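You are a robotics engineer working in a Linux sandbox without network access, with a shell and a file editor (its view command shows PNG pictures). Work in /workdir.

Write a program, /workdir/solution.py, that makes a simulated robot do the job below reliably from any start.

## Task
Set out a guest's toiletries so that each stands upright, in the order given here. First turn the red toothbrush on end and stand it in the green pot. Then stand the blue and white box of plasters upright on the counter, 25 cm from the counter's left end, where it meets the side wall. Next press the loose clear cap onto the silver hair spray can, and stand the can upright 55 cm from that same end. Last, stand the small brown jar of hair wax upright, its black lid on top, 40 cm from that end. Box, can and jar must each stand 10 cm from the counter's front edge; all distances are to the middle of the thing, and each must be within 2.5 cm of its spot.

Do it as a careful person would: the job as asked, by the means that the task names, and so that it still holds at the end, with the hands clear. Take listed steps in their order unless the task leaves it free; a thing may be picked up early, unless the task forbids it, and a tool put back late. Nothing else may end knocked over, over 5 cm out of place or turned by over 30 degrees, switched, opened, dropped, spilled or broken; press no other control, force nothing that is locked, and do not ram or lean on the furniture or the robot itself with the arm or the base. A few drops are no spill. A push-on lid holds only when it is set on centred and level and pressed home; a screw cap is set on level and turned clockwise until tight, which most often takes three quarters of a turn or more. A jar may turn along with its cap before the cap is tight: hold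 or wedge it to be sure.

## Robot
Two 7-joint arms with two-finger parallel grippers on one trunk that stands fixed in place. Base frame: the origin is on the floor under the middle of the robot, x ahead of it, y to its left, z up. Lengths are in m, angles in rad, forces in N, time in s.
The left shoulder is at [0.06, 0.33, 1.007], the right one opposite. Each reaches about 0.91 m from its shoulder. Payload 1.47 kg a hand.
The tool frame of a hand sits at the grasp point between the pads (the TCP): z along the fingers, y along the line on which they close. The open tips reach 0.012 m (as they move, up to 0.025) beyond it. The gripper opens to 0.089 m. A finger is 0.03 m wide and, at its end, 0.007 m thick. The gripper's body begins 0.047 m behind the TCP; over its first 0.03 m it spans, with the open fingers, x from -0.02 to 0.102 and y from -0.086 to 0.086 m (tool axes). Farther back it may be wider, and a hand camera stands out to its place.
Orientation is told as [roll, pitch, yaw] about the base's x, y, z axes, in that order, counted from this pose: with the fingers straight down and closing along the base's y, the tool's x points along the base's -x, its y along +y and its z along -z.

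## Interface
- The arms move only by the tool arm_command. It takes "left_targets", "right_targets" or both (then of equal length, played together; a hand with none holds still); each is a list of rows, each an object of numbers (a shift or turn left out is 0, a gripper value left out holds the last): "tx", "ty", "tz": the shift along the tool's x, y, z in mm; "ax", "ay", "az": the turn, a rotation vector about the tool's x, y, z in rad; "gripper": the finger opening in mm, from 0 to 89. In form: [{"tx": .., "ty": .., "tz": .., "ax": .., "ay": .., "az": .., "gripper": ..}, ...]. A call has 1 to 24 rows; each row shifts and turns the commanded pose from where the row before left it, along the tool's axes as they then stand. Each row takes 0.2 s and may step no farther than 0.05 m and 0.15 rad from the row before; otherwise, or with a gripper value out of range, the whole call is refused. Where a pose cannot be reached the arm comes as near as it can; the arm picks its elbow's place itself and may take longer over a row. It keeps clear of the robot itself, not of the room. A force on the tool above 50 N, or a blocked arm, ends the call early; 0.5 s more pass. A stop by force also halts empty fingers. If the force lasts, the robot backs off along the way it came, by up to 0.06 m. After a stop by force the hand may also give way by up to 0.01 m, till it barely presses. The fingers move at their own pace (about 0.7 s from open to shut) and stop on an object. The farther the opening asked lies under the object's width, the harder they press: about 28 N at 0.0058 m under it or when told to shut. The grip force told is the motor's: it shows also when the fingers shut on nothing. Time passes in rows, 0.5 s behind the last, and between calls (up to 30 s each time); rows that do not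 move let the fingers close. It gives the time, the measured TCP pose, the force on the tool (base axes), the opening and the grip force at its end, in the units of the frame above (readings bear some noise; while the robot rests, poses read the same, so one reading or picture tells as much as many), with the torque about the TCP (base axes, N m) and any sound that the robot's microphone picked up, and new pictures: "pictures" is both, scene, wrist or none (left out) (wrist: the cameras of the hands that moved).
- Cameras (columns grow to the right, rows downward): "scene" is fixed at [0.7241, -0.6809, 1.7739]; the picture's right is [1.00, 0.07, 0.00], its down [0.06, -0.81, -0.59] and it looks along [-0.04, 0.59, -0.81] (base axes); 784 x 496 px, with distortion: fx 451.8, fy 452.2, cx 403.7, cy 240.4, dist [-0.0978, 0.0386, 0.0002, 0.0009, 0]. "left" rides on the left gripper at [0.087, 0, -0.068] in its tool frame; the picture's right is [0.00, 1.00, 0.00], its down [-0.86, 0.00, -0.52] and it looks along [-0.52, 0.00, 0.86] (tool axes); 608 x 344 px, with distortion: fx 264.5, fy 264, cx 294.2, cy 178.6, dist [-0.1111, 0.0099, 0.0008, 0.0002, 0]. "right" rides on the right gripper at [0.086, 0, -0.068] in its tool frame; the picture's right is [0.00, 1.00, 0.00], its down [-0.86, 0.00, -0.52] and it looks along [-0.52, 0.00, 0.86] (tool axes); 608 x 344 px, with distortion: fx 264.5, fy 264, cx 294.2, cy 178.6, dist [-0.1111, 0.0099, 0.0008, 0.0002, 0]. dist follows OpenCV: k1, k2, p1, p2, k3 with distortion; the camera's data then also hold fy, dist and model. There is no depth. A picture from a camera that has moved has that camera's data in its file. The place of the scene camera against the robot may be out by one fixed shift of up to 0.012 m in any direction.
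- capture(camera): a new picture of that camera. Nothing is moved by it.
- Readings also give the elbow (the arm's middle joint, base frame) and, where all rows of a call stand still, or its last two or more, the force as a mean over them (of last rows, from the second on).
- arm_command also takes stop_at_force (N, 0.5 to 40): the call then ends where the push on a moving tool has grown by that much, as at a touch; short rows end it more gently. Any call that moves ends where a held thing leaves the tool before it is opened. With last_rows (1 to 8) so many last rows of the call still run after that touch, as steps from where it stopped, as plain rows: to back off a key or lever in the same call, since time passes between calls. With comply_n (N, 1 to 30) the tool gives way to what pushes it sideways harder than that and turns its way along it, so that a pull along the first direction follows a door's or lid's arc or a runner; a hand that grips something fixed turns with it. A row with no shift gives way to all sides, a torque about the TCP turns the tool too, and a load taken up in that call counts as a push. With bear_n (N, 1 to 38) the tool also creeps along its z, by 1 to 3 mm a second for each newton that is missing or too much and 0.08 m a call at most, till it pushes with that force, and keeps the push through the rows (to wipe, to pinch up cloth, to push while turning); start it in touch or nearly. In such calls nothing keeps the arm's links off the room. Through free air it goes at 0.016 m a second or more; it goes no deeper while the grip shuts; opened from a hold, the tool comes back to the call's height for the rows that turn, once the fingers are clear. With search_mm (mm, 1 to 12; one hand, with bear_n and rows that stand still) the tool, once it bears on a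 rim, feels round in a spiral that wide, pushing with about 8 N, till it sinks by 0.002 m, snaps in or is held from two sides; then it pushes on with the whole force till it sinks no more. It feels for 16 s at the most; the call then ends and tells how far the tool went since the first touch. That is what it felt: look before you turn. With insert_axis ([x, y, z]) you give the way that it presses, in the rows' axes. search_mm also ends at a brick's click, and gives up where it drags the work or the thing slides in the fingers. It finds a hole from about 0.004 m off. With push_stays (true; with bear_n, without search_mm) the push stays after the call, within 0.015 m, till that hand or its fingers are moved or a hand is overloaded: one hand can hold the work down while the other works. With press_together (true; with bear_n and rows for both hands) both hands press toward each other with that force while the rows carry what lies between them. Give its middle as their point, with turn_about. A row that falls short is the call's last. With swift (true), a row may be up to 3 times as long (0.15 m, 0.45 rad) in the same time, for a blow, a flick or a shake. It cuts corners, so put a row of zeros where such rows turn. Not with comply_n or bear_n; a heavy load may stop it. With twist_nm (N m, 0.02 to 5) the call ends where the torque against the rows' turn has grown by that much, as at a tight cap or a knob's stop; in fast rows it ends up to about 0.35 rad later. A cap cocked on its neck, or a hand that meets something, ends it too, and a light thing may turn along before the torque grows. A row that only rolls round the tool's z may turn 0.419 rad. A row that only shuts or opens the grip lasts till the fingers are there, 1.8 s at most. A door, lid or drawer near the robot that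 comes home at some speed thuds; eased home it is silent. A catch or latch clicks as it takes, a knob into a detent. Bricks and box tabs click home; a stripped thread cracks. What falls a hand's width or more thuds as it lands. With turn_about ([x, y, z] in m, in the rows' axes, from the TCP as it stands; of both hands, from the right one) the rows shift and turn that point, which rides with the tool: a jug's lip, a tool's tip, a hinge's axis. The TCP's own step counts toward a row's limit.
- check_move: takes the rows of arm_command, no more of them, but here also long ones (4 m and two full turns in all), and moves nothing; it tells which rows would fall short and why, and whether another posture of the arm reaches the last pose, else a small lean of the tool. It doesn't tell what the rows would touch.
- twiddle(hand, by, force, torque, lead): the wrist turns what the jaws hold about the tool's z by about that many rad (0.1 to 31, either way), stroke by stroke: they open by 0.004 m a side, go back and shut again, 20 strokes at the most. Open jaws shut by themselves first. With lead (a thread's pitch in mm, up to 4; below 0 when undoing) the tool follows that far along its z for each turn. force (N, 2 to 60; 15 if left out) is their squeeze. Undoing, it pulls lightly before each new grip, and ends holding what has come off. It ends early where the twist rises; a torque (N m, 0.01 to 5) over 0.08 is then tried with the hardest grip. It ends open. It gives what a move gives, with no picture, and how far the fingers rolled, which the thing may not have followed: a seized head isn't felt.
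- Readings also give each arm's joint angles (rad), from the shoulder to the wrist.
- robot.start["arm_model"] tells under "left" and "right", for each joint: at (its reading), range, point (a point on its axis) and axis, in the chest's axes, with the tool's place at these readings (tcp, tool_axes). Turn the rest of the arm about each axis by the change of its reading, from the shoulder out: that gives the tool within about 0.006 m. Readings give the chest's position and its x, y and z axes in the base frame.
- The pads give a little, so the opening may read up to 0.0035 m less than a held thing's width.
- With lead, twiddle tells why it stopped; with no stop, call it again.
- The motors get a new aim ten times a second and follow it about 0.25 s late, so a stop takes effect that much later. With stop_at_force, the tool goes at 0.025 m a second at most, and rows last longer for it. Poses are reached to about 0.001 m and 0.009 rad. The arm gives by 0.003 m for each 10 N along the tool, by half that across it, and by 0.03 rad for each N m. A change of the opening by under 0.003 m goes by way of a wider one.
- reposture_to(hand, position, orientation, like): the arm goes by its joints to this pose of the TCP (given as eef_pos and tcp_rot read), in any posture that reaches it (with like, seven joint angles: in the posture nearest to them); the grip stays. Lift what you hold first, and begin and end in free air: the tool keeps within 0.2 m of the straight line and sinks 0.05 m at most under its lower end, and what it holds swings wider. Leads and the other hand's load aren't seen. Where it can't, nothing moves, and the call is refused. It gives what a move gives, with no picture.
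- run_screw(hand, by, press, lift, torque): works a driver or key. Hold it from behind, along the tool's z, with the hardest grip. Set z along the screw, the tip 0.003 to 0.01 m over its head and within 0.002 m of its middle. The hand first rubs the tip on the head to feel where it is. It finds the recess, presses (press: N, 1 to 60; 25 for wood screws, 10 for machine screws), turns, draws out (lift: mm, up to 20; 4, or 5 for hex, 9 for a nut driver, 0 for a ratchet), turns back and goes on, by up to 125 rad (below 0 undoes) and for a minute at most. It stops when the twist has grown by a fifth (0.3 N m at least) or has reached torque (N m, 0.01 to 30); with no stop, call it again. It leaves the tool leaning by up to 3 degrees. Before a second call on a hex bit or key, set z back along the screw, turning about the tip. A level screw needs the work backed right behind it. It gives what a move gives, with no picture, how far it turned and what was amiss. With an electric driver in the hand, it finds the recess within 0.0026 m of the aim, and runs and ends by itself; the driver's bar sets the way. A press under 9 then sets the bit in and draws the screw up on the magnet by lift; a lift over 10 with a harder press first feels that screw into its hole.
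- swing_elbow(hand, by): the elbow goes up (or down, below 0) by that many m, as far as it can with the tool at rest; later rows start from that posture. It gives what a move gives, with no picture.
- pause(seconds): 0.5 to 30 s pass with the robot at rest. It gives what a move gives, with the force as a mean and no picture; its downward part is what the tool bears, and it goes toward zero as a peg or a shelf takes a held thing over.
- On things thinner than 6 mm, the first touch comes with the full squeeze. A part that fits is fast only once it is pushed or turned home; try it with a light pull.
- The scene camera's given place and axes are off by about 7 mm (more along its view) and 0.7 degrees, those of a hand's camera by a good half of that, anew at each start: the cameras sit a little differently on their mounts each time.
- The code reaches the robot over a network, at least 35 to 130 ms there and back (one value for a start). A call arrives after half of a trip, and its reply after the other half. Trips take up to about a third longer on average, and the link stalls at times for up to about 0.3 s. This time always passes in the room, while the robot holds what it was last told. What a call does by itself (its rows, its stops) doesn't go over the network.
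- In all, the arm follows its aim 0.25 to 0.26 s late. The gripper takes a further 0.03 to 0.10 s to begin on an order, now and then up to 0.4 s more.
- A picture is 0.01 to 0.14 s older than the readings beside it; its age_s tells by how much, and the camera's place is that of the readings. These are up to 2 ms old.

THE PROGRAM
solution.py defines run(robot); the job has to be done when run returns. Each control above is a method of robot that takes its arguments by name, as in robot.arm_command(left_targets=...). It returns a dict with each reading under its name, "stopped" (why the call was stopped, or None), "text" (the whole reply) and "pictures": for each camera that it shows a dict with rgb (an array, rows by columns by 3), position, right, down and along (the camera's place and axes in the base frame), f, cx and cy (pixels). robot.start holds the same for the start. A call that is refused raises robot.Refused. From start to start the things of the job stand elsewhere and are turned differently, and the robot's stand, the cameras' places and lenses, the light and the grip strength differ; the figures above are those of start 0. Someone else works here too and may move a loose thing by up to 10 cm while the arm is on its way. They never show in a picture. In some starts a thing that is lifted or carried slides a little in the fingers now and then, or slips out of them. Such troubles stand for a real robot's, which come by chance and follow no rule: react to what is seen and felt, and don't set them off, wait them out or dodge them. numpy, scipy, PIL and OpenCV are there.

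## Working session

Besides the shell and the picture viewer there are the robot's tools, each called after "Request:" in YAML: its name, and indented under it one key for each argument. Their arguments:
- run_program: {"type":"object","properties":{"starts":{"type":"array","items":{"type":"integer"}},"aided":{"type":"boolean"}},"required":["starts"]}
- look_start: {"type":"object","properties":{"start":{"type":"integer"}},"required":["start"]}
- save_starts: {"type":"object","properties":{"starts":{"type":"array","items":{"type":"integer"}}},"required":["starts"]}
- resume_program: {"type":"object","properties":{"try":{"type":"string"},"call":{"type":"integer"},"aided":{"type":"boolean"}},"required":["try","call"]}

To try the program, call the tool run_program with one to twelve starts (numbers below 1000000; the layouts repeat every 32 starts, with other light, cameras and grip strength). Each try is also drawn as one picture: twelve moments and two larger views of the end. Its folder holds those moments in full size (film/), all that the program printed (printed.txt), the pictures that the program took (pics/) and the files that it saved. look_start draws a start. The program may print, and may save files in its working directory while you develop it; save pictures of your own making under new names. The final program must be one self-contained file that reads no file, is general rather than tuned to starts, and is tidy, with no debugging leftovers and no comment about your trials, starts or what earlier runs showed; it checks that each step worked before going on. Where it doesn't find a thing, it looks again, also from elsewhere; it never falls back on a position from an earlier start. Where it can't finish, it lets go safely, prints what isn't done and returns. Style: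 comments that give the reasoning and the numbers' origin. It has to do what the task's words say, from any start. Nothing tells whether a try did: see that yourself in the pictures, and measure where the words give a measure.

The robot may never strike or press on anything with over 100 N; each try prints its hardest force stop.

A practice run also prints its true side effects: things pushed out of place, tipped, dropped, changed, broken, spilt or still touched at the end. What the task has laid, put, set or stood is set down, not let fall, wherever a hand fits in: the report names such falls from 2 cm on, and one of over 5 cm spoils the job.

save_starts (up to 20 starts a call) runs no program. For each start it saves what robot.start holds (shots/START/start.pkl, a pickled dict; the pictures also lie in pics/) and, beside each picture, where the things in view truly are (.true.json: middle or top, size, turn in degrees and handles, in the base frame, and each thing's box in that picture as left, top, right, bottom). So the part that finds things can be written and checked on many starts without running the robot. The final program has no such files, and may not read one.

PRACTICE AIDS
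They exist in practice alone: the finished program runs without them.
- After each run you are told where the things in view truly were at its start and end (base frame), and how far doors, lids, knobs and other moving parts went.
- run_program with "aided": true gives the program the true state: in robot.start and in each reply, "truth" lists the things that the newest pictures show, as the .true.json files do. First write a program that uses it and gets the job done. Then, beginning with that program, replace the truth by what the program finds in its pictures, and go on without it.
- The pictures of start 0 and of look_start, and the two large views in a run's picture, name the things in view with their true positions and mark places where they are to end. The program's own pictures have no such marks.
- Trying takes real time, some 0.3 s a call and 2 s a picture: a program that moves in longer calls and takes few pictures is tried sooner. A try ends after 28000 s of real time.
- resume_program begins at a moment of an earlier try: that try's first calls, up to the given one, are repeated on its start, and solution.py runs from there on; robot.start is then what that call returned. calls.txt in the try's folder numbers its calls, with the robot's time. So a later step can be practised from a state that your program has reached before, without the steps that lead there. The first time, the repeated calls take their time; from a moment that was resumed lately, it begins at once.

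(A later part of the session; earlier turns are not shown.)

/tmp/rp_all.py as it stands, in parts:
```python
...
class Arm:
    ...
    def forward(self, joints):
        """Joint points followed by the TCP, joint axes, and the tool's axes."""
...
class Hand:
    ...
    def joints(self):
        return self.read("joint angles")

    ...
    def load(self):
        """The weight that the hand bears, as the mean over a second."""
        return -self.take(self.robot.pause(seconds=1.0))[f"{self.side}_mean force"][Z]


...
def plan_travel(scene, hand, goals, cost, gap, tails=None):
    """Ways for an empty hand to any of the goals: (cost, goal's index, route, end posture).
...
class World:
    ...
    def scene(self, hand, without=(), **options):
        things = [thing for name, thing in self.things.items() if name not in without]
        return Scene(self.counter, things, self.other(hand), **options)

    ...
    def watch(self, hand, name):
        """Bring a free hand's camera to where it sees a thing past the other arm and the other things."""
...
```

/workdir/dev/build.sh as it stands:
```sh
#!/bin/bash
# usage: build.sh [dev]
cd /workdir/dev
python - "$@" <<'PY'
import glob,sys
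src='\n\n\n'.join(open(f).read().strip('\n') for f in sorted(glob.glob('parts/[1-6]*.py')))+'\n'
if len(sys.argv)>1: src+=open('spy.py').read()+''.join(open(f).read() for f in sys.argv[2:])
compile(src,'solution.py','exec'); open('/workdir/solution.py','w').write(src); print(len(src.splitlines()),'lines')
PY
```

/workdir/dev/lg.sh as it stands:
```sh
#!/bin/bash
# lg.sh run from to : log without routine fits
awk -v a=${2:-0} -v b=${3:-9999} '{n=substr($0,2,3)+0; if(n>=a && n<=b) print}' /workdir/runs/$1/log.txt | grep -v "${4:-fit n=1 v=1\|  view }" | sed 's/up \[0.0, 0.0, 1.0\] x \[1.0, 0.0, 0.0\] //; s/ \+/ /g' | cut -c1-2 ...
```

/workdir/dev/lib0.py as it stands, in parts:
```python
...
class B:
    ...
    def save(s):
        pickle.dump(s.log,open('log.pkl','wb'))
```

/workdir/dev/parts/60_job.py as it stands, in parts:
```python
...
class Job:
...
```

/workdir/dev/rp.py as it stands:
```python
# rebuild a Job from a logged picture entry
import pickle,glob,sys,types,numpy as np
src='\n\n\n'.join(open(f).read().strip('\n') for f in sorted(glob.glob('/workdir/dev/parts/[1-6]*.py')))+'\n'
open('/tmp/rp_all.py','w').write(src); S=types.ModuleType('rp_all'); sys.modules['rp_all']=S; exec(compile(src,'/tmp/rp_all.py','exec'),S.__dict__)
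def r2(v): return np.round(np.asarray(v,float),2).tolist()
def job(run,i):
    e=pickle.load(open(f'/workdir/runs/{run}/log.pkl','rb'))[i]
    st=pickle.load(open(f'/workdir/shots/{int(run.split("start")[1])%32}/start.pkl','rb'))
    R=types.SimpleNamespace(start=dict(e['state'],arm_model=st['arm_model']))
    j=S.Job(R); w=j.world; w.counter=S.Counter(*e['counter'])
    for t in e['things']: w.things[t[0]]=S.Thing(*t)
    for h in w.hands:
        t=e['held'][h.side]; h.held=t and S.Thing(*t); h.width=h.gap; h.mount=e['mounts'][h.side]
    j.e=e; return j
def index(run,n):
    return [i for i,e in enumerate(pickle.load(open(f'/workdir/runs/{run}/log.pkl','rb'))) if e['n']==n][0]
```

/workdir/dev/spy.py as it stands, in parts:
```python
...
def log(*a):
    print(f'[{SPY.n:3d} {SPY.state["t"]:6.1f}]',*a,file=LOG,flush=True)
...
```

Request:
run_program:
  starts: [3012,3013,3014,3015,3016,3017,3018,3019,3020,3021,3022,3023]

```text
start 3012: the program ran to its end; ended at 227 s after 125 calls; force stops 0; side effects: none; picture: runs/049_start3012/film.png
truly, at the start (base frame, m): toothbrush middle [0.574, -0.319, 0.824], turned 39.0 degrees; toothbrush pot top [0.535, -0.159, 0.822], turned 32.0 degrees; box of plasters middle [0.411, 0.365, 0.868], turned -40.0 degrees; short counter top [0.765, 0.27, 0.816], turned -90.0 degrees; hair spray can middle [0.493, 0.071, 0.91], turned -133.0 degrees; hair wax tin middle [0.58, 0.18, 0.85], turned -90.0 degrees; spray button middle [0.493, 0.071, 1.013], slid to -0.0 (shut 0.0, open 0.003); toothbrush pot middle [0.535, -0.159, 0.866], turned 32.0 degrees; wax tin lid middle [0.58, 0.18, 0.88], turned -90.0 degrees
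truly, at the end (base frame, m): toothbrush middle [0.542, -0.192, 0.914], turned -74.0 degrees; toothbrush pot top [0.535, -0.159, 0.822], turned 32.0 degrees; box of plasters middle [0.481, 0.329, 0.868], turned -90.0 degrees; short counter top [0.765, 0.27, 0.816], turned -90.0 degrees; hair spray can middle [0.482, 0.026, 0.91], turned -133.0 degrees; hair wax tin middle [0.482, 0.178, 0.85], turned -90.0 degrees; spray button middle [0.482, 0.026, 1.013], slid to -0.0 (shut 0.0, open 0.003); hair spray cap middle [0.482, 0.026, 0.997], turned -179.0 degrees; wax tin lid middle [0.482, 0.178, 0.88], turned -90.0 degrees; nail brush middle [0.73, 0.18, 0.833], turned -5.0 degrees; sponge middle [0.73, 0.07, 0.832]
truly, parts that move: spray button slides from 0 (shut) to 3 (open) mm: -0 at the start, -0 to -0 on the way, -0 at the end; soap pump slides from 0 (shut) to 15 (open) mm: -0 at the start, -0 to -0 on the way, -0 at the end; drain stopper slides from 0 (shut) to 11 (open) mm: -0 at the start, -0 to -0 on the way, -0 at the end; top towel drawer slides from 0 (shut) to 400 (open) mm: 0 at the start, 0 to 0 on the way, 0 at the end; second towel drawer slides from 0 (shut) to 400 (open) mm: 0 at the start, 0 to 0 on the way, 0 at the end
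Done: the toothbrush stands in the pot, and box, capped can and jar stand on their spots.

start 3013: the program ran to its end; ended at 240 s after 129 calls; force stops 0; side effects: none; picture: runs/049_start3013/film.png
truly, at the start (base frame, m): toothbrush middle [0.473, -0.275, 0.824], turned 163.0 degrees; toothbrush pot top [0.44, -0.084, 0.822], turned -156.0 degrees; box of plasters middle [0.528, 0.422, 0.868], turned -40.0 degrees; short counter top [0.765, 0.27, 0.816], turned -90.0 degrees; hair spray can middle [0.426, 0.073, 0.91], turned -43.0 degrees; hair wax tin middle [0.58, 0.18, 0.85], turned -90.0 degrees; spray button middle [0.426, 0.073, 1.013], slid to -0.0 (shut 0.0, open 0.003); toothbrush pot middle [0.44, -0.084, 0.866], turned -156.0 degrees; wax tin lid middle [0.58, 0.18, 0.88], turned -90.0 degrees; hair spray cap middle [0.58, 0.28, 0.846], turned -90.0 degrees
truly, at the end (base frame, m): toothbrush middle [0.443, -0.058, 0.916], turned 81.0 degrees; toothbrush pot top [0.44, -0.084, 0.822], turned -156.0 degrees; box of plasters middle [0.48, 0.333, 0.868], turned -90.0 degrees; short counter top [0.765, 0.27, 0.816], turned -90.0 degrees; hair spray can middle [0.477, 0.031, 0.91], turned -43.0 degrees; hair wax tin middle [0.48, 0.18, 0.85], turned -90.0 degrees; spray button middle [0.477, 0.031, 1.013], slid to -0.0 (shut 0.0, open 0.003); hair spray cap middle [0.477, 0.031, 0.997], turned 15.0 degrees; wax tin lid middle [0.48, 0.18, 0.88], turned -90.0 degrees; toothbrush pot middle [0.44, -0.084, 0.866], turned -156.0 degrees; nail brush middle [0.73, 0.18, 0.833], turned -5.0 degrees; sponge middle [0.73, 0.07, 0.832]
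truly, parts that move: spray button slides from 0 (shut) to 3 (open) mm: -0 at the start, -0 to -0 on the way, -0 at the end; left cupboard door turns from 0 (shut) to 95 (open) degrees: 0 at the start, 0 to 0 on the way, 0 at the end; top towel drawer slides from 0 (shut) to 400 (open) mm: 0 at the start, 0 to 0 on the way, 0 at the end; second towel drawer slides from 0 (shut) to 400 (open) mm: 0 at the start, 0 to 0 on the way, 0 at the end
Done: the toothbrush stands in the pot, and box, capped can and jar stand on their spots.

start 3014: the program ran to its end; ended at 216 s after 124 calls; force stops 0; side effects: none; picture: runs/049_start3014/film.png
truly, at the start (base frame, m): toothbrush middle [0.386, -0.061, 0.824], turned 63.0 degrees; toothbrush pot top [0.525, -0.042, 0.822], turned 68.0 degrees; box of plasters middle [0.475, 0.381, 0.868], turned -40.0 degrees; short counter top [0.715, 0.27, 0.816], turned -90.0 degrees; hair spray can middle [0.537, 0.052, 0.91], turned 179.0 degrees; hair wax tin middle [0.53, 0.18, 0.85], turned -90.0 degrees; spray button middle [0.537, 0.052, 1.013], slid to -0.0 (shut 0.0, open 0.003); toothbrush pot middle [0.525, -0.042, 0.866], turned 68.0 degrees; wax tin lid middle [0.53, 0.18, 0.88], turned -90.0 degrees; hair spray cap middle [0.53, 0.28, 0.846], turned -90.0 degrees
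truly, at the end (base frame, m): toothbrush middle [0.525, -0.076, 0.915], turned -87.0 degrees; toothbrush pot top [0.526, -0.042, 0.822], turned 70.0 degrees; box of plasters middle [0.434, 0.335, 0.868], turned -90.0 degrees; short counter top [0.715, 0.27, 0.816], turned -90.0 degrees; hair spray can middle [0.428, 0.031, 0.91], turned 179.0 degrees; hair wax tin middle [0.431, 0.181, 0.85], turned -90.0 degrees; spray button middle [0.428, 0.031, 1.013], slid to -0.0 (shut 0.0, open 0.003); hair spray cap middle [0.428, 0.031, 0.997], turned -89.0 degrees; wax tin lid middle [0.431, 0.181, 0.88], turned -90.0 degrees; toothbrush pot middle [0.526, -0.042, 0.866], turned 70.0 degrees; nail brush middle [0.68, 0.18, 0.833], turned -5.0 degrees; sponge middle [0.68, 0.07, 0.832]
truly, parts that move: spray button slides from 0 (shut) to 3 (open) mm: -0 at the start, -0 to -0 on the way, -0 at the end; top towel drawer slides from 0 (shut) to 400 (open) mm: 0 at the start, 0 to 0 on the way, 0 at the end; left cupboard door turns from 0 (shut) to 95 (open) degrees: 0 at the start, 0 to 0 on the way, 0 at the end; soap pump slides from 0 (shut) to 15 (open) mm: -0 at the start, -0 to -0 on the way, -0 at the end; second towel drawer slides from 0 (shut) to 400 (open) mm: 0 at the start, 0 to 0 on the way, 0 at the end
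Done: the toothbrush stands in the pot, and box, capped can and jar stand on their spots.

start 3015: the program ran to its end; ended at 244 s after 128 calls; force stops 0; side effects: none; picture: runs/049_start3015/film.png
truly, at the start (base frame, m): toothbrush middle [0.518, -0.35, 0.824], turned -113.0 degrees; toothbrush pot top [0.647, -0.33, 0.822], turned -77.0 degrees; box of plasters middle [0.568, 0.36, 0.868], turned -40.0 degrees; short counter top [0.815, 0.17, 0.816], turned -90.0 degrees; hair spray can middle [0.464, -0.047, 0.91], turned 118.0 degrees; hair wax tin middle [0.63, 0.08, 0.85], turned -90.0 degrees; spray button middle [0.464, -0.047, 1.013], slid to -0.0 (shut 0.0, open 0.003); wax tin lid middle [0.63, 0.08, 0.88], turned -90.0 degrees; hair spray cap middle [0.63, 0.18, 0.846], turned -90.0 degrees; toothbrush pot middle [0.647, -0.33, 0.866], turned -77.0 degrees
truly, at the end (base frame, m): toothbrush middle [0.67, -0.343, 0.917], turned -27.0 degrees; toothbrush pot top [0.647, -0.33, 0.822], turned -77.0 degrees; box of plasters middle [0.531, 0.232, 0.868], turned -90.0 degrees; short counter top [0.815, 0.17, 0.816], turned -90.0 degrees; hair spray can middle [0.528, -0.068, 0.91], turned 118.0 degrees; hair wax tin middle [0.53, 0.082, 0.85], turned -90.0 degrees; spray button middle [0.528, -0.068, 1.013], slid to -0.0 (shut 0.0, open 0.003); hair spray cap middle [0.528, -0.068, 0.997], turned -178.0 degrees; wax tin lid middle [0.53, 0.082, 0.88], turned -90.0 degrees; nail brush middle [0.78, 0.08, 0.833], turned -5.0 degrees; sponge middle [0.78, -0.03, 0.832]
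truly, parts that move: spray button slides from 0 (shut) to 3 (open) mm: -0 at the start, -0 to -0 on the way, -0 at the end; left cupboard door turns from 0 (shut) to 95 (open) degrees: 0 at the start, 0 to 0 on the way, 0 at the end; soap pump slides from 0 (shut) to 15 (open) mm: -0 at the start, -0 to -0 on the way, -0 at the end; drain stopper slides from 0 (shut) to 11 (open) mm: -0 at the start, -0 to -0 on the way, -0 at the end; top towel drawer slides from 0 (shut) to 400 (open) mm: 0 at the start, 0 to 0 on the way, 0 at the end; second towel drawer slides from 0 (shut) to 400 (open) mm: 0 at the start, 0 to 0 on the way, 0 at the end
Done: the toothbrush stands in the pot, and box, capped can and jar stand on their spots.

start 3016: the program ran to its end; ended at 616 s after 348 calls; force stops 0; side effects: none; picture: runs/049_start3016/film.png
truly, at the start (base frame, m): toothbrush middle [0.448, -0.154, 0.824], turned 24.0 degrees; toothbrush pot top [0.543, -0.419, 0.822], turned 127.0 degrees; box of plasters middle [0.542, 0.31, 0.868], turned -40.0 degrees; short counter top [0.765, 0.17, 0.816], turned -90.0 degrees; hair spray can middle [0.41, 0.073, 0.91], turned 25.0 degrees; hair wax tin middle [0.58, 0.08, 0.85], turned -90.0 degrees; spray button middle [0.41, 0.073, 1.013], slid to -0.0 (shut 0.0, open 0.003); wax tin lid middle [0.58, 0.08, 0.88], turned -90.0 degrees; hair spray cap middle [0.58, 0.18, 0.846], turned -90.0 degrees
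truly, at the end (base frame, m): toothbrush middle [0.49, -0.266, 0.824], turned -30.0 degrees; toothbrush pot top [0.543, -0.419, 0.822], turned 127.0 degrees; box of plasters middle [0.542, 0.31, 0.868], turned -40.0 degrees; short counter top [0.765, 0.17, 0.816], turned -90.0 degrees; hair spray can middle [0.41, 0.073, 0.91], turned 25.0 degrees; hair wax tin middle [0.58, 0.08, 0.85], turned -90.0 degrees; spray button middle [0.41, 0.073, 1.013], slid to -0.0 (shut 0.0, open 0.003); toothbrush pot middle [0.543, -0.419, 0.866], turned 127.0 degrees; wax tin lid middle [0.58, 0.08, 0.88], turned -90.0 degrees; hair spray cap middle [0.58, 0.18, 0.846], turned -90.0 degrees
truly, parts that move: spray button slides from 0 (shut) to 3 (open) mm: -0 at the start, -0 to -0 on the way, -0 at the end; top towel drawer slides from 0 (shut) to 400 (open) mm: 0 at the start, 0 to 0 on the way, 0 at the end; left cupboard door turns from 0 (shut) to 95 (open) degrees: 0 at the start, 0 to 0 on the way, 0 at the end
Starting anew, as the pot is not where it was.
Starting anew, as the pot is not where it was.
Starting anew, as the pot is not where it was.
Starting anew, as the pot is not where it was.
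Starting anew, as the pot is not where it was.
Starting anew, as the pot is not where it was.
Starting anew, as the pot is not where it was.
Starting anew, as the pot is not where it was.
Starting anew, as the fingers missed the brush.
Starting anew, as the pot is not where it was.
Stopped: too many attempts to stand the toothbrush in the pot. Not done: stand the toothbrush in the pot; stand the box on its spot; press the cap onto the can; stand the can on its spot; stand the jar on its spot.

start 3017: the program ran to its end; ended at 267 s after 129 calls; force stops 0; side effects: none; picture: runs/049_start3017/film.png
truly, at the start (base frame, m): toothbrush middle [0.498, -0.327, 0.824], turned -74.0 degrees; toothbrush pot top [0.613, -0.361, 0.822], turned -141.0 degrees; box of plasters middle [0.482, 0.391, 0.868], turned -40.0 degrees; short counter top [0.815, 0.17, 0.816], turned -90.0 degrees; hair spray can middle [0.606, -0.11, 0.91], turned -179.0 degrees; hair wax tin middle [0.63, 0.08, 0.85], turned -90.0 degrees; spray button middle [0.606, -0.11, 1.013], slid to -0.0 (shut 0.0, open 0.003); wax tin lid middle [0.63, 0.08, 0.88], turned -90.0 degrees; hair spray cap middle [0.63, 0.18, 0.846], turned -90.0 degrees
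truly, at the end (base frame, m): toothbrush middle [0.633, -0.378, 0.916], turned -34.0 degrees; toothbrush pot top [0.613, -0.361, 0.822], turned -141.0 degrees; box of plasters middle [0.529, 0.234, 0.868], turned -150.0 degrees; short counter top [0.815, 0.17, 0.816], turned -90.0 degrees; hair spray can middle [0.529, -0.066, 0.91], turned -149.0 degrees; hair wax tin middle [0.531, 0.085, 0.85], turned -29.0 degrees; spray button middle [0.529, -0.066, 1.013], slid to -0.0 (shut 0.0, open 0.003); hair spray cap middle [0.529, -0.066, 0.997], turned -135.0 degrees; wax tin lid middle [0.531, 0.085, 0.88], turned -29.0 degrees; nail brush middle [0.78, 0.08, 0.833], turned -5.0 degrees; sponge middle [0.78, -0.03, 0.832]; toothbrush pot middle [0.613, -0.361, 0.866], turned -141.0 degrees
truly, parts that move: spray button slides from 0 (shut) to 3 (open) mm: -0 at the start, -0 to -0 on the way, -0 at the end; left cupboard door turns from 0 (shut) to 95 (open) degrees: 0 at the start, 0 to 0 on the way, 0 at the end; soap pump slides from 0 (shut) to 15 (open) mm: -0 at the start, -0 to -0 on the way, -0 at the end; top towel drawer slides from 0 (shut) to 400 (open) mm: 0 at the start, 0 to 0 on the way, 0 at the end; second towel drawer slides from 0 (shut) to 400 (open) mm: 0 at the start, 0 to 0 on the way, 0 at the end
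Done: the toothbrush stands in the pot, and box, capped can and jar stand on their spots.

start 3018: the program ran to its end; ended at 254 s after 129 calls; force stops 0; side effects: none; picture: runs/049_start3018/film.png
truly, at the start (base frame, m): toothbrush middle [0.421, -0.072, 0.824], turned 91.0 degrees; toothbrush pot top [0.556, -0.305, 0.822], turned -171.0 degrees; box of plasters middle [0.454, 0.41, 0.868], turned -40.0 degrees; short counter top [0.765, 0.27, 0.816], turned -90.0 degrees; hair spray can middle [0.621, -0.022, 0.91], turned 98.0 degrees; hair wax tin middle [0.58, 0.18, 0.85], turned -90.0 degrees; spray button middle [0.621, -0.022, 1.013], slid to -0.0 (shut 0.0, open 0.003); wax tin lid middle [0.58, 0.18, 0.88], turned -90.0 degrees; hair spray cap middle [0.58, 0.28, 0.846], turned -90.0 degrees; toothbrush pot middle [0.556, -0.305, 0.866], turned -171.0 degrees
truly, at the end (base frame, m): toothbrush middle [0.558, -0.279, 0.916], turned 91.0 degrees; toothbrush pot top [0.556, -0.305, 0.822], turned -171.0 degrees; box of plasters middle [0.48, 0.336, 0.868], turned -90.0 degrees; short counter top [0.765, 0.27, 0.816], turned -90.0 degrees; hair spray can middle [0.481, 0.033, 0.91], turned 143.0 degrees; hair wax tin middle [0.481, 0.183, 0.85], turned -90.0 degrees; spray button middle [0.481, 0.033, 1.013], slid to -0.0 (shut 0.0, open 0.003); hair spray cap middle [0.481, 0.033, 0.997], turned 165.0 degrees; wax tin lid middle [0.481, 0.183, 0.88], turned -90.0 degrees; nail brush middle [0.73, 0.18, 0.833], turned -5.0 degrees; toothbrush pot middle [0.556, -0.305, 0.866], turned -171.0 degrees; sponge middle [0.73, 0.07, 0.832]
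truly, parts that move: spray button slides from 0 (shut) to 3 (open) mm: -0 at the start, -0 to -0 on the way, -0 at the end; top towel drawer slides from 0 (shut) to 400 (open) mm: 0 at the start, 0 to 0 on the way, 0 at the end; left cupboard door turns from 0 (shut) to 95 (open) degrees: 0 at the start, 0 to 0 on the way, 0 at the end; second towel drawer slides from 0 (shut) to 400 (open) mm: 0 at the start, 0 to 0 on the way, 0 at the end; soap pump slides from 0 (shut) to 15 (open) mm: -0 at the start, -0 to -0 on the way, -0 at the end
Done: the toothbrush stands in the pot, and box, capped can and jar stand on their spots.

start 3019: the program ran to its end; ended at 253 s after 143 calls; force stops 0; side effects: none; picture: runs/049_start3019/film.png
truly, at the start (base frame, m): toothbrush middle [0.583, -0.316, 0.824], turned 121.0 degrees; toothbrush pot top [0.54, -0.142, 0.822], turned 129.0 degrees; box of plasters middle [0.481, 0.218, 0.868], turned -40.0 degrees; short counter top [0.765, 0.27, 0.816], turned -90.0 degrees; hair spray can middle [0.49, 0.115, 0.91], turned 143.0 degrees; hair wax tin middle [0.58, 0.18, 0.85], turned -90.0 degrees; spray button middle [0.49, 0.115, 1.013], slid to -0.0 (shut 0.0, open 0.003); wax tin lid middle [0.58, 0.18, 0.88], turned -90.0 degrees; hair spray cap middle [0.58, 0.28, 0.846], turned -90.0 degrees; toothbrush pot middle [0.54, -0.142, 0.866], turned 129.0 degrees
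truly, at the end (base frame, m): toothbrush middle [0.534, -0.116, 0.916], turned 97.0 degrees; toothbrush pot top [0.54, -0.142, 0.822], turned 129.0 degrees; box of plasters middle [0.481, 0.333, 0.868], turned -90.0 degrees; short counter top [0.765, 0.27, 0.816], turned -90.0 degrees; hair spray can middle [0.481, 0.033, 0.91], turned 144.0 degrees; hair wax tin middle [0.479, 0.183, 0.85], turned -60.0 degrees; spray button middle [0.481, 0.033, 1.013], slid to -0.0 (shut 0.0, open 0.003); hair spray cap middle [0.481, 0.033, 0.997], turned -119.0 degrees; wax tin lid middle [0.479, 0.183, 0.88], turned -60.0 degrees; nail brush middle [0.73, 0.18, 0.833], turned -5.0 degrees; sponge middle [0.73, 0.07, 0.832]; toothbrush pot middle [0.54, -0.142, 0.866], turned 129.0 degrees
truly, parts that move: spray button slides from 0 (shut) to 3 (open) mm: -0 at the start, -0 to -0 on the way, -0 at the end; drain stopper slides from 0 (shut) to 11 (open) mm: -0 at the start, -0 to -0 on the way, -0 at the end; left cupboard door turns from 0 (shut) to 95 (open) degrees: 0 at the start, 0 to 0 on the way, 0 at the end; soap pump slides from 0 (shut) to 15 (open) mm: -0 at the start, -0 to -0 on the way, -0 at the end; top towel drawer slides from 0 (shut) to 400 (open) mm: 0 at the start, 0 to 0 on the way, 0 at the end; second towel drawer slides from 0 (shut) to 400 (open) mm: 0 at the start, 0 to 0 on the way, 0 at the end
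Starting anew, as the brush slipped out of the fingers.
Done: the toothbrush stands in the pot, and box, capped can and jar stand on their spots.

start 3020: the program ran to its end; ended at 293 s after 165 calls; force stops 0; side effects: none; picture: runs/049_start3020/film.png
truly, at the start (base frame, m): toothbrush middle [0.498, -0.113, 0.824], turned 94.0 degrees; toothbrush pot top [0.636, -0.237, 0.822], turned -62.0 degrees; box of plasters middle [0.651, 0.391, 0.868], turned -40.0 degrees; short counter top [0.815, 0.27, 0.816], turned -90.0 degrees; hair spray can middle [0.54, 0.025, 0.91], turned 93.0 degrees; hair wax tin middle [0.63, 0.18, 0.85], turned -90.0 degrees; spray button middle [0.54, 0.025, 1.013], slid to -0.0 (shut 0.0, open 0.003); wax tin lid middle [0.63, 0.18, 0.88], turned -90.0 degrees; toothbrush pot middle [0.636, -0.237, 0.866], turned -62.0 degrees; hair spray cap middle [0.63, 0.28, 0.846], turned -90.0 degrees
truly, at the end (base frame, m): toothbrush middle [0.659, -0.225, 0.916], turned 23.0 degrees; toothbrush pot top [0.636, -0.237, 0.822], turned -62.0 degrees; box of plasters middle [0.533, 0.33, 0.868], turned -90.0 degrees; short counter top [0.815, 0.27, 0.816], turned -90.0 degrees; hair spray can middle [0.534, 0.027, 0.91], turned 93.0 degrees; hair wax tin middle [0.534, 0.178, 0.85], turned -90.0 degrees; spray button middle [0.534, 0.027, 1.013], slid to -0.0 (shut 0.0, open 0.003); hair spray cap middle [0.534, 0.027, 0.997], turned 31.0 degrees; wax tin lid middle [0.534, 0.178, 0.88], turned -90.0 degrees; nail brush middle [0.78, 0.18, 0.833], turned -5.0 degrees; sponge middle [0.78, 0.07, 0.832]
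truly, parts that move: spray button slides from 0 (shut) to 3 (open) mm: -0 at the start, -0 to -0 on the way, -0 at the end; left cupboard door turns from 0 (shut) to 95 (open) degrees: 0 at the start, 0 to 0 on the way, 0 at the end; top towel drawer slides from 0 (shut) to 400 (open) mm: 0 at the start, 0 to 0 on the way, 0 at the end; soap pump slides from 0 (shut) to 15 (open) mm: -0 at the start, -0 to -0 on the way, -0 at the end; drain stopper slides from 0 (shut) to 11 (open) mm: -0 at the start, -0 to -0 on the way, -0 at the end; second towel drawer slides from 0 (shut) to 400 (open) mm: 0 at the start, 0 to 0 on the way, 0 at the end
Starting anew, as the brush has moved.
Starting anew, as the brush slipped out of the fingers.
Done: the toothbrush stands in the pot, and box, capped can and jar stand on their spots.

start 3021: the program ran to its end; ended at 245 s after 130 calls; force stops 0; side effects: none; picture: runs/049_start3021/film.png
truly, at the start (base frame, m): toothbrush middle [0.438, -0.424, 0.824], turned 96.0 degrees; toothbrush pot top [0.607, -0.209, 0.822], turned -28.0 degrees; box of plasters middle [0.565, 0.319, 0.868], turned -40.0 degrees; short counter top [0.765, 0.22, 0.816], turned -90.0 degrees; hair spray can middle [0.446, 0.07, 0.91], turned -54.0 degrees; hair wax tin middle [0.58, 0.13, 0.85], turned -90.0 degrees; spray button middle [0.446, 0.07, 1.013], slid to -0.0 (shut 0.0, open 0.003); toothbrush pot middle [0.607, -0.209, 0.866], turned -28.0 degrees; wax tin lid middle [0.58, 0.13, 0.88], turned -90.0 degrees; hair spray cap middle [0.58, 0.23, 0.846], turned -90.0 degrees
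truly, at the end (base frame, m): toothbrush middle [0.607, -0.243, 0.914], turned -88.0 degrees; toothbrush pot top [0.607, -0.209, 0.822], turned -28.0 degrees; box of plasters middle [0.478, 0.286, 0.868], turned -90.0 degrees; short counter top [0.765, 0.22, 0.816], turned -90.0 degrees; hair spray can middle [0.48, -0.018, 0.91], turned 37.0 degrees; hair wax tin middle [0.481, 0.131, 0.85], turned -85.0 degrees; spray button middle [0.48, -0.018, 1.013], slid to -0.0 (shut 0.0, open 0.003); hair spray cap middle [0.48, -0.018, 0.997], turned 111.0 degrees; wax tin lid middle [0.481, 0.131, 0.88], turned -85.0 degrees; nail brush middle [0.73, 0.13, 0.833], turned -5.0 degrees; sponge middle [0.73, 0.02, 0.832]
truly, parts that move: spray button slides from 0 (shut) to 3 (open) mm: -0 at the start, -0 to -0 on the way, -0 at the end; left cupboard door turns from 0 (shut) to 95 (open) degrees: 0 at the start, 0 to 0 on the way, 0 at the end; soap pump slides from 0 (shut) to 15 (open) mm: -0 at the start, -0 to -0 on the way, -0 at the end; top towel drawer slides from 0 (shut) to 400 (open) mm: 0 at the start, 0 to 0 on the way, 0 at the end; second towel drawer slides from 0 (shut) to 400 (open) mm: 0 at the start, 0 to 0 on the way, 0 at the end
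Done: the toothbrush stands in the pot, and box, capped can and jar stand on their spots.

start 3022: the program ran to its end; ended at 234 s after 127 calls; force stops 0; side effects: none; picture: runs/049_start3022/film.png
truly, at the start (base frame, m): toothbrush middle [0.378, -0.376, 0.824], turned -52.0 degrees; box of plasters middle [0.356, 0.326, 0.868], turned -40.0 degrees; short counter top [0.715, 0.22, 0.816], turned -90.0 degrees; hair spray can middle [0.386, -0.037, 0.91], turned 56.0 degrees; hair wax tin middle [0.53, 0.13, 0.85], turned -90.0 degrees; spray button middle [0.386, -0.037, 1.013], slid to -0.0 (shut 0.0, open 0.003); wax tin lid middle [0.53, 0.13, 0.88], turned -90.0 degrees; hair spray cap middle [0.53, 0.23, 0.846], turned -90.0 degrees; toothbrush pot middle [0.517, -0.213, 0.866], turned -175.0 degrees
truly, at the end (base frame, m): toothbrush middle [0.51, -0.188, 0.916], turned 107.0 degrees; toothbrush pot top [0.517, -0.213, 0.822], turned -175.0 degrees; box of plasters middle [0.429, 0.284, 0.868], turned -90.0 degrees; short counter top [0.715, 0.22, 0.816], turned -90.0 degrees; hair spray can middle [0.428, -0.022, 0.91], turned 56.0 degrees; hair wax tin middle [0.428, 0.129, 0.85], turned -90.0 degrees; spray button middle [0.428, -0.022, 1.013], slid to -0.0 (shut 0.0, open 0.003); hair spray cap middle [0.428, -0.022, 0.997], turned -180.0 degrees; wax tin lid middle [0.428, 0.129, 0.88], turned -90.0 degrees; nail brush middle [0.68, 0.13, 0.833], turned -5.0 degrees; sponge middle [0.68, 0.02, 0.832]; toothbrush pot middle [0.517, -0.213, 0.866], turned -175.0 degrees
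truly, parts that move: spray button slides from 0 (shut) to 3 (open) mm: -0 at the start, -0 to -0 on the way, -0 at the end; left cupboard door turns from 0 (shut) to 95 (open) degrees: 0 at the start, 0 to 0 on the way, 0 at the end; soap pump slides from 0 (shut) to 15 (open) mm: -0 at the start, -0 to -0 on the way, -0 at the end; spray bottle trigger turns from 0 (shut) to 20 (open) degrees: -0 at the start, -0 to -0 on the way, -0 at the end; top towel drawer slides from 0 (shut) to 400 (open) mm: 0 at the start, 0 to 0 on the way, 0 at the end; second towel drawer slides from 0 (shut) to 400 (open) mm: 0 at the start, 0 to 0 on the way, 0 at the end
Done: the toothbrush stands in the pot, and box, capped can and jar stand on their spots.

start 3023: the program ran to its end; ended at 244 s after 130 calls; force stops 0; side effects: none; picture: runs/049_start3023/film.png
truly, at the start (base frame, m): toothbrush middle [0.552, -0.143, 0.824], turned -152.0 degrees; toothbrush pot top [0.516, -0.31, 0.822], turned -89.0 degrees; box of plasters middle [0.45, 0.177, 0.868], turned -40.0 degrees; short counter top [0.765, 0.22, 0.816], turned -90.0 degrees; hair spray can middle [0.497, 0.071, 0.91], turned -19.0 degrees; hair wax tin middle [0.58, 0.13, 0.85], turned -90.0 degrees; spray button middle [0.497, 0.071, 1.013], slid to -0.0 (shut 0.0, open 0.003); wax tin lid middle [0.58, 0.13, 0.88], turned -90.0 degrees; hair spray cap middle [0.58, 0.23, 0.846], turned -90.0 degrees; toothbrush pot middle [0.516, -0.31, 0.866], turned -89.0 degrees
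truly, at the end (base frame, m): toothbrush middle [0.538, -0.325, 0.917], turned -22.0 degrees; toothbrush pot top [0.516, -0.31, 0.822], turned -89.0 degrees; box of plasters middle [0.478, 0.282, 0.868], turned -90.0 degrees; short counter top [0.765, 0.22, 0.816], turned -90.0 degrees; hair spray can middle [0.478, -0.022, 0.91], turned -19.0 degrees; hair wax tin middle [0.478, 0.127, 0.85], turned -90.0 degrees; spray button middle [0.478, -0.022, 1.013], slid to -0.0 (shut 0.0, open 0.003); hair spray cap middle [0.478, -0.022, 0.997], turned -180.0 degrees; wax tin lid middle [0.478, 0.127, 0.88], turned -90.0 degrees; toothbrush pot middle [0.516, -0.31, 0.866], turned -89.0 degrees; nail brush middle [0.73, 0.13, 0.833], turned -5.0 degrees; sponge middle [0.73, 0.02, 0.832]
truly, parts that move: spray button slides from 0 (shut) to 3 (open) mm: -0 at the start, -0 to -0 on the way, -0 at the end; left cupboard door turns from 0 (shut) to 95 (open) degrees: 0 at the start, 0 to 0 on the way, 0 at the end; top towel drawer slides from 0 (shut) to 400 (open) mm: 0 at the start, 0 to 0 on the way, 0 at the end; soap pump slides from 0 (shut) to 15 (open) mm: -0 at the start, -0 to -0 on the way, -0 at the end; second towel drawer slides from 0 (shut) to 400 (open) mm: 0 at the start, 0 to 0 on the way, 0 at the end
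Done: the toothbrush stands in the pot, and box, capped can and jar stand on their spots.
```

```bash
cd /workdir/runs/049_start3016/pics; python - <<'E'
from PIL import Image, ImageDraw
import glob
fs=sorted(glob.glob('*.png'))
sel=[f for f in fs if 4<=int(f[:3])<=100 and 'scene' not in f]
print(sel)
sel=[sel[0]]+[f for f in sel if int(f[:3])>=28][:11]
W=Image.new('RGB',(608*3,344*((len(sel)+2)//3)))
for i,f in enumerate(sel):
    im=Image.open(f).convert('RGB'); ImageDraw.Draw(im).text((5,5),f,fill=(255,0,0)); W.paste(im,(608*(i%3),344*(i//3)))
W.save('/workdir/dev/m1.png')
E
cd /workdir/dev; ./build.sh dev
```

```text
['005_right.png', '010_left.png', '013_left.png', '018_right.png', '019_left.png', '022_right.png', '023_left.png', '027_right.png', '038_right.png', '039_left.png', '040_left.png', '047_right.png', '048_left.png', '053_right.png', '054_left.png', '056_right.png', '059_right.png', '062_right.png', '063_left.png', '066_right.png', '067_left.png', '070_right.png', '081_right.png', '082_left.png', '083_left.png', '089_right.png', '090_left.png', '094_right.png', '095_left.png', '098_right.png', '100_right.png']
2028 lines
```

View /workdir/dev/m1.png

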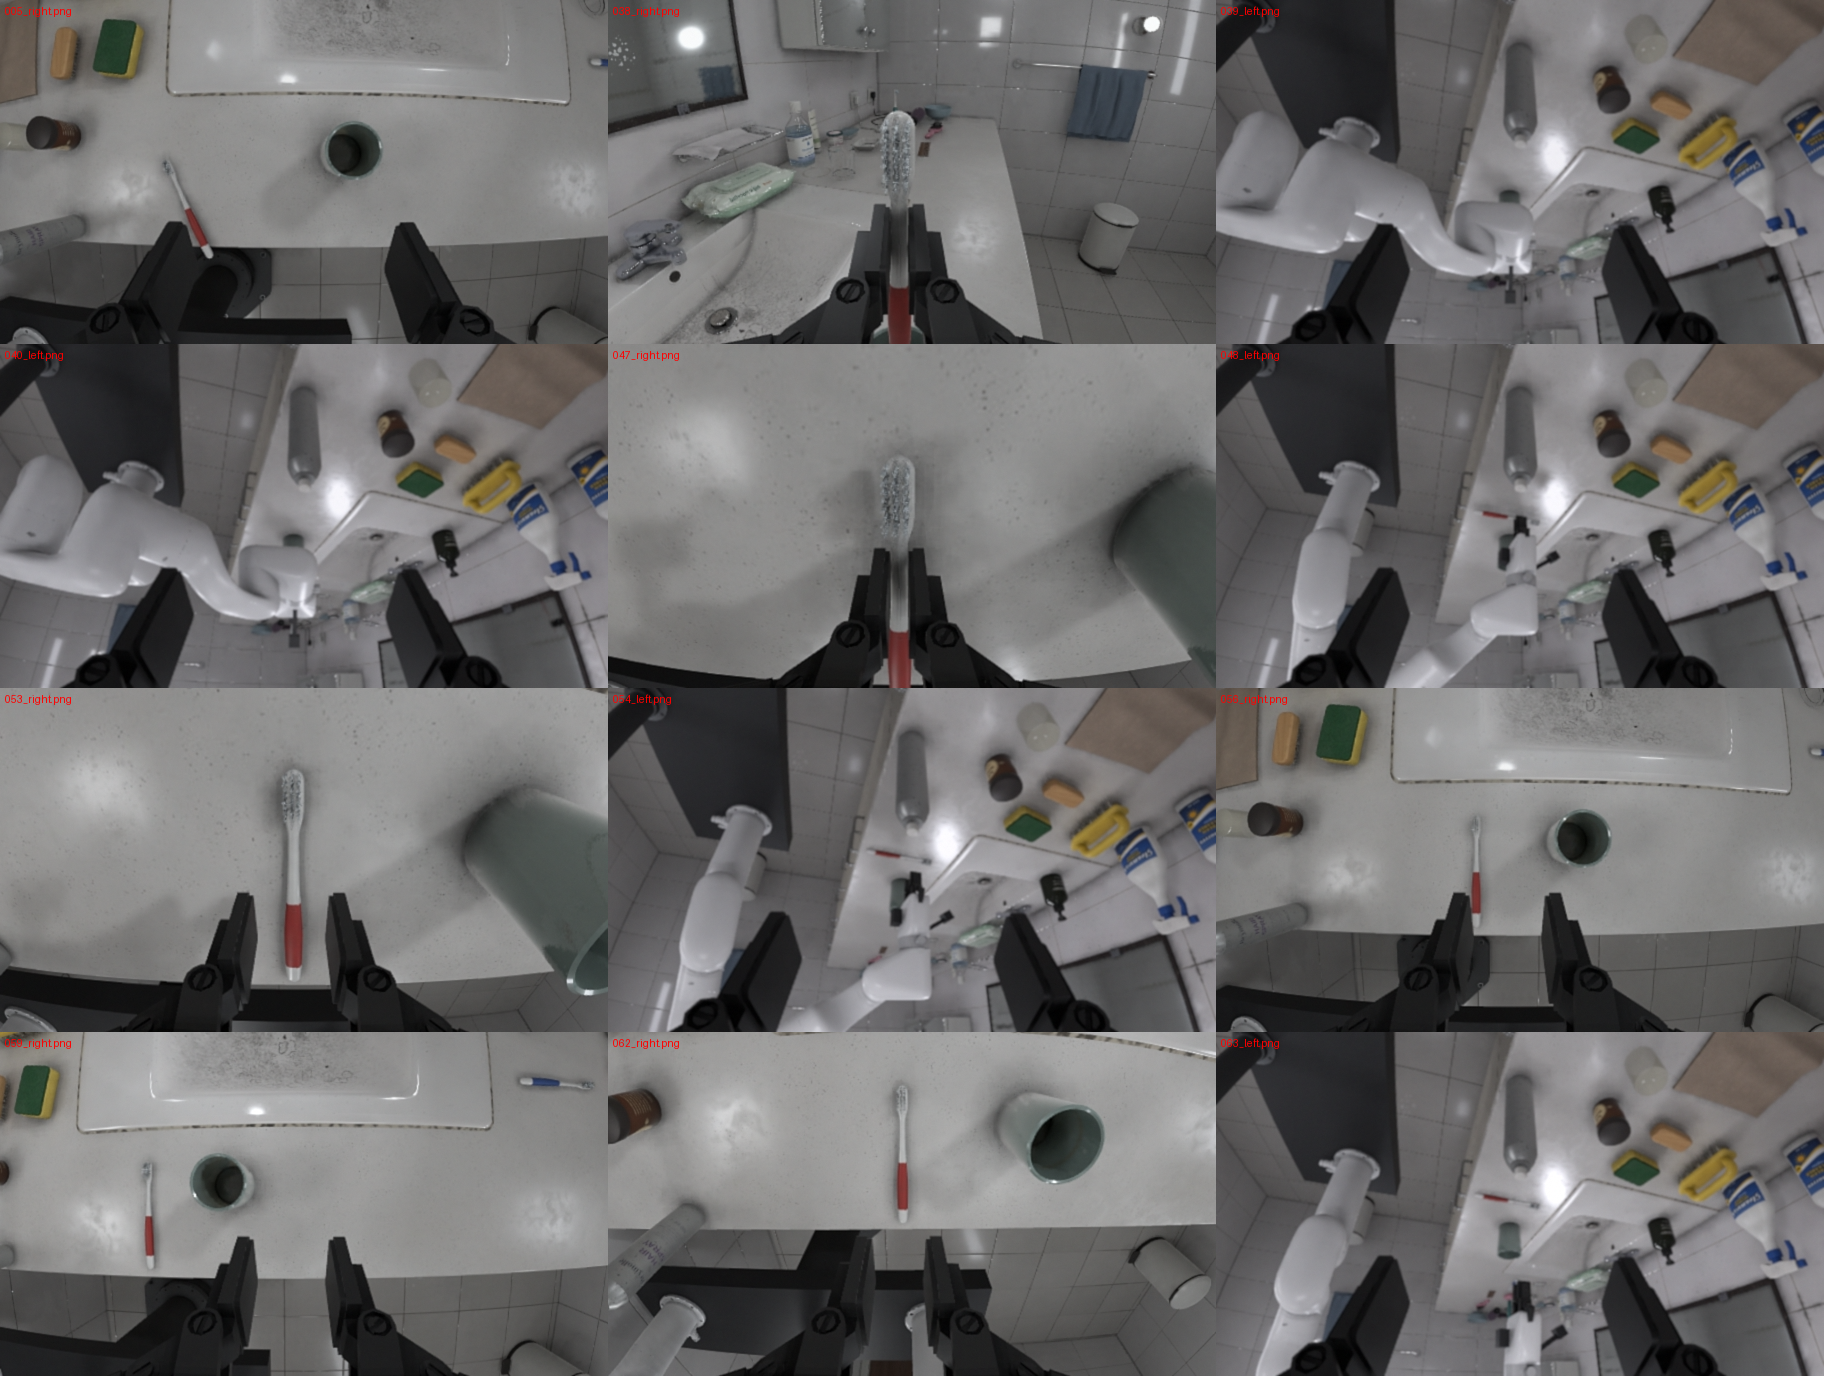

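Request:
run_program:
  starts: [3016]
  aided: true

```text
start 3016: the program ran to its end; ended at 237 s after 129 calls; force stops 0; side effects: none; picture: runs/050_start3016/film.png
truly, at the start (base frame, m): toothbrush middle [0.448, -0.154, 0.824], turned 24.0 degrees; toothbrush pot top [0.543, -0.419, 0.822], turned 127.0 degrees; box of plasters middle [0.542, 0.31, 0.868], turned -40.0 degrees; short counter top [0.765, 0.17, 0.816], turned -90.0 degrees; hair spray can middle [0.41, 0.073, 0.91], turned 25.0 degrees; hair wax tin middle [0.58, 0.08, 0.85], turned -90.0 degrees; spray button middle [0.41, 0.073, 1.013], slid to -0.0 (shut 0.0, open 0.003); wax tin lid middle [0.58, 0.08, 0.88], turned -90.0 degrees; hair spray cap middle [0.58, 0.18, 0.846], turned -90.0 degrees
truly, at the end (base frame, m): toothbrush middle [0.54, -0.393, 0.916], turned 92.0 degrees; toothbrush pot top [0.543, -0.419, 0.822], turned 127.0 degrees; box of plasters middle [0.479, 0.236, 0.868], turned -91.0 degrees; short counter top [0.765, 0.17, 0.816], turned -90.0 degrees; hair spray can middle [0.479, -0.067, 0.91], turned -20.0 degrees; hair wax tin middle [0.48, 0.083, 0.85], turned -75.0 degrees; spray button middle [0.479, -0.067, 1.013], slid to -0.0 (shut 0.0, open 0.003); hair spray cap middle [0.479, -0.067, 0.997], turned 75.0 degrees; wax tin lid middle [0.48, 0.083, 0.88], turned -75.0 degrees; toothbrush pot middle [0.543, -0.419, 0.866], turned 127.0 degrees; nail brush middle [0.73, 0.08, 0.833], turned -5.0 degrees; sponge middle [0.73, -0.03, 0.832]
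truly, parts that move: spray button slides from 0 (shut) to 3 (open) mm: -0 at the start, -0 to -0 on the way, -0 at the end; top towel drawer slides from 0 (shut) to 400 (open) mm: 0 at the start, 0 to 0 on the way, 0 at the end; left cupboard door turns from 0 (shut) to 95 (open) degrees: 0 at the start, 0 to 0 on the way, 0 at the end; second towel drawer slides from 0 (shut) to 400 (open) mm: 0 at the start, 0 to 0 on the way, 0 at the end
Done: the toothbrush stands in the pot, and box, capped can and jar stand on their spots.
```

```bash
cd /workdir; sed -n 22,34p runs/049_start3016/calls.txt | tr '\n' ';'; grep -h "!! .* moved" runs/*/log.txt | sed 's/.*!! //; s/ moved.*//' | sort | uniq -c; grep -h "!! toothbrush pot moved" runs/*/log.txt | head -5 | cut -c1-200; grep -c "no travel" runs/0[34]*/log.txt | grep -v ":0"; cat > solution.py <<'E'
import pickle
def run(robot):
    st=dict(robot.start); st['caps']={c:robot.capture(camera=c)['pictures'][c] for c in ('left','right','scene')}
    pickle.dump(st,open('state.pkl','wb'))
E
```

```text
22 50.2 s arm_command;23 51.8 s arm_command;24 52.5 s arm_command;25 53.5 s arm_command;26 55.5 s arm_command;27 60.9 s arm_command;28 63.7 s arm_command;29 64.5 s arm_command;30 64.5 s capture;31 64.7 s capture;32 68.8 s capture;33 76.9 s arm_command;34 77.7 s arm_command;      8 TROUBLE the box has
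     11 TROUBLE the brush has
      1 TROUBLE the cap has
      5 box of plasters
      1 call 21 t=46.4 toothbrush
      1 call 26 t=50.4 toothbrush
      2 call 26 t=51.1 toothbrush
      1 call 26 t=52.9 toothbrush
      1 call 26 t=54.9 toothbrush
      1 call 57 t=136.4 hair spray can
      1 call 61 t=141.0 hair spray can
      1 call 61 t=141.0 hair spray cap
      1 call 62 t=142.8 hair spray cap
      1 call 72 t=157.3 hair spray can
      1 call 72 t=157.3 hair spray cap
      1 call 76 t=161.3 hair wax tin
      3 hair spray can
     19 hair spray cap
     11 toothbrush
      1 toothbrush pot
[ 38   81.7]   !! toothbrush pot moved [0.617, -0.369, 0.871] -> [0.613, -0.362, 0.866] tilt None yaw -141.0->-141.0 hands [0.45 0.21]
```

Request:
resume_program:
  try: "049_start3016"
  call: 30
  aided: true

```text
start 3016: the program ran to its end; ended at 65 s after 3 calls; force stops 0; side effects: toothbrush is still touched; picture: runs/051_start3016/film.png
truly, at the start (base frame, m): toothbrush middle [0.448, -0.154, 0.824], turned 24.0 degrees; toothbrush pot top [0.543, -0.419, 0.822], turned 127.0 degrees; box of plasters middle [0.542, 0.31, 0.868], turned -40.0 degrees; short counter top [0.765, 0.17, 0.816], turned -90.0 degrees; hair spray can middle [0.41, 0.073, 0.91], turned 25.0 degrees; hair wax tin middle [0.58, 0.08, 0.85], turned -90.0 degrees; spray button middle [0.41, 0.073, 1.013], slid to -0.0 (shut 0.0, open 0.003); wax tin lid middle [0.58, 0.08, 0.88], turned -90.0 degrees; hair spray cap middle [0.58, 0.18, 0.846], turned -90.0 degrees
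truly, at the end (base frame, m): toothbrush middle [0.537, -0.395, 1.036], turned 104.0 degrees; toothbrush pot top [0.543, -0.419, 0.822], turned 127.0 degrees; box of plasters middle [0.542, 0.31, 0.868], turned -40.0 degrees; short counter top [0.765, 0.17, 0.816], turned -90.0 degrees; hair spray can middle [0.41, 0.073, 0.91], turned 25.0 degrees; hair wax tin middle [0.58, 0.08, 0.85], turned -90.0 degrees; toothbrush pot middle [0.543, -0.419, 0.866], turned 127.0 degrees; spray button middle [0.41, 0.073, 1.013], slid to -0.0 (shut 0.0, open 0.003); wax tin lid middle [0.58, 0.08, 0.88], turned -90.0 degrees; hair spray cap middle [0.58, 0.18, 0.846], turned -90.0 degrees
truly, parts that move: spray button slides from 0 (shut) to 3 (open) mm: -0 at the start, -0 to -0 on the way, -0 at the end; top towel drawer slides from 0 (shut) to 400 (open) mm: 0 at the start, 0 to 0 on the way, 0 at the end; left cupboard door turns from 0 (shut) to 95 (open) degrees: 0 at the start, 0 to 0 on the way, 0 at the end
```

```bash
cd /workdir/dev; ./build.sh; export OMP_NUM_THREADS=1 OPENBLAS_NUM_THREADS=1; grep -l "toothbrush pot moved" ../runs/*/log.txt; ./lg.sh 050_start3016 22 40 | cut -c1-170; cat > t_watch.py <<'E'
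from rp import *
from PIL import Image
st=pickle.load(open('/workdir/runs/051_start3016/state.pkl','rb'))
Image.fromarray(st['caps']['scene']['rgb']).save('m2.png')
def make():
    j0=job('050_start3016',index('050_start3016',[e['n'] for e in j_log if e.get('held',{}).get('right')][0]))
    R=types.SimpleNamespace(start=dict(j0.world.robot.start,**{k:v for k,v in st.items() if k.startswith(('left_','right_'))}))
    j=S.Job(R); w=j.world; w.counter=j0.world.counter; w.things.update(j0.things)
    return j
j_log=pickle.load(open('/workdir/runs/050_start3016/log.pkl','rb'))
if __name__=='__main__':
    j=make(); w=j.world; L,Rr=w.hands
    print(r2(L.pose),r2(Rr.pose),r2(Rr.joints)); print(r2(Rr.arm.forward(Rr.joints[None])[0][0]))
    def travel(hand,goals,cost):
        t=__import__('time').time(); ways=S.plan_travel(w.scene(hand),hand,goals,cost,hand.gap)
        print(len(goals),'cheap',(cost<5).sum(),'ways',len(ways),[(round(x[0],1),round(cost[x[1]],1),r2(goals[x[1]])) for x in ways[:3]],__import__('time').time()-t)
    w.travel=travel; w.watch(L,'pot')
E
python t_watch.py
```

```text
1932 lines
../runs/011_start41/log.txt
[ 23 51.8] feel 2 True short of aim [1.2, -0.5, 6.8] F [0.3, 0.3, 0.9] gap 0.0156
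[ 25 53.7] holding brush 0.0095 err [0.9, -0.0, -1.0] tilt 1 yaw 24.0
[ 29 65.1] feel 6 False short of aim [-0.2, 0.5, 0.5] F [-0.2, -0.1, -0.6] gap 0.0095
[ 31 65.1] fit n=49 v=1 d=0.64 s=0.18 jar [579.9, 83.8, 852.0] err [-0.1, 3.8, 2.0] tilt 0 yaw -90.0
[ 33 69.8] fit n=49 v=1 d=0.45 s=0.44 pot [540.9, -423.3, 866.0] err [-2.1, -4.3, 0.0] tilt 0 yaw 127.0
[ 33 69.8] inhand brush shift [-1.0, 0.0, 0.0] turn 0.000 | old err [-0.4, 1.3, 0.6] tilt 83 yaw 90.0 | new err [-0.4, 1.2, -0.4] tilt 83 yaw 90.0
[ 34 71.1] carried to [0.54, -0.41, 0.96, 1.57, 1.45, 0.0] 0.0095 2.1s brush err [-0.4, 1.2, -0.4] tilt 83 yaw 90.0
[ 37 80.2] feel 2.5 True short of aim [-0.9, -2.4, 28.6] F [0.1, 0.3, 1.0] gap 0.0095
[ 38 80.2] fit n=49 v=1 d=0.45 s=0.38 pot [540.9, -423.6, 866.0] err [-2.1, -4.6, 0.0] tilt 0 yaw 127.0
[ 39 82.0] let go brush [540.9, -395.5, 915.8] up [-0.0, 0.12, 0.99] x [0.0, 0.99, -0.12] err [0.9, -2.5, -0.2] tilt 80 yaw 92.0
[0.35, 0.22, 1.21, 1.86, -0.47, 0.0] [0.53, -0.38, 1.07, 4.97, 1.69, -0.0] [-1.41, -1.47, 1.48, 2.3, -0.31, 0.74, 1.7]
[[0.06, -0.33, 1.01], [0.06, -0.33, 1.01], [0.01, -0.04, 1.04], [0.07, -0.03, 1.04], [0.4, -0.16, 1.05], [0.4, -0.16, 1.05], [0.49, -0.23, 1.05], [0.53, -0.38, 1.07]]
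288 cheap 228 ways 0 [] 3.425086259841919
```

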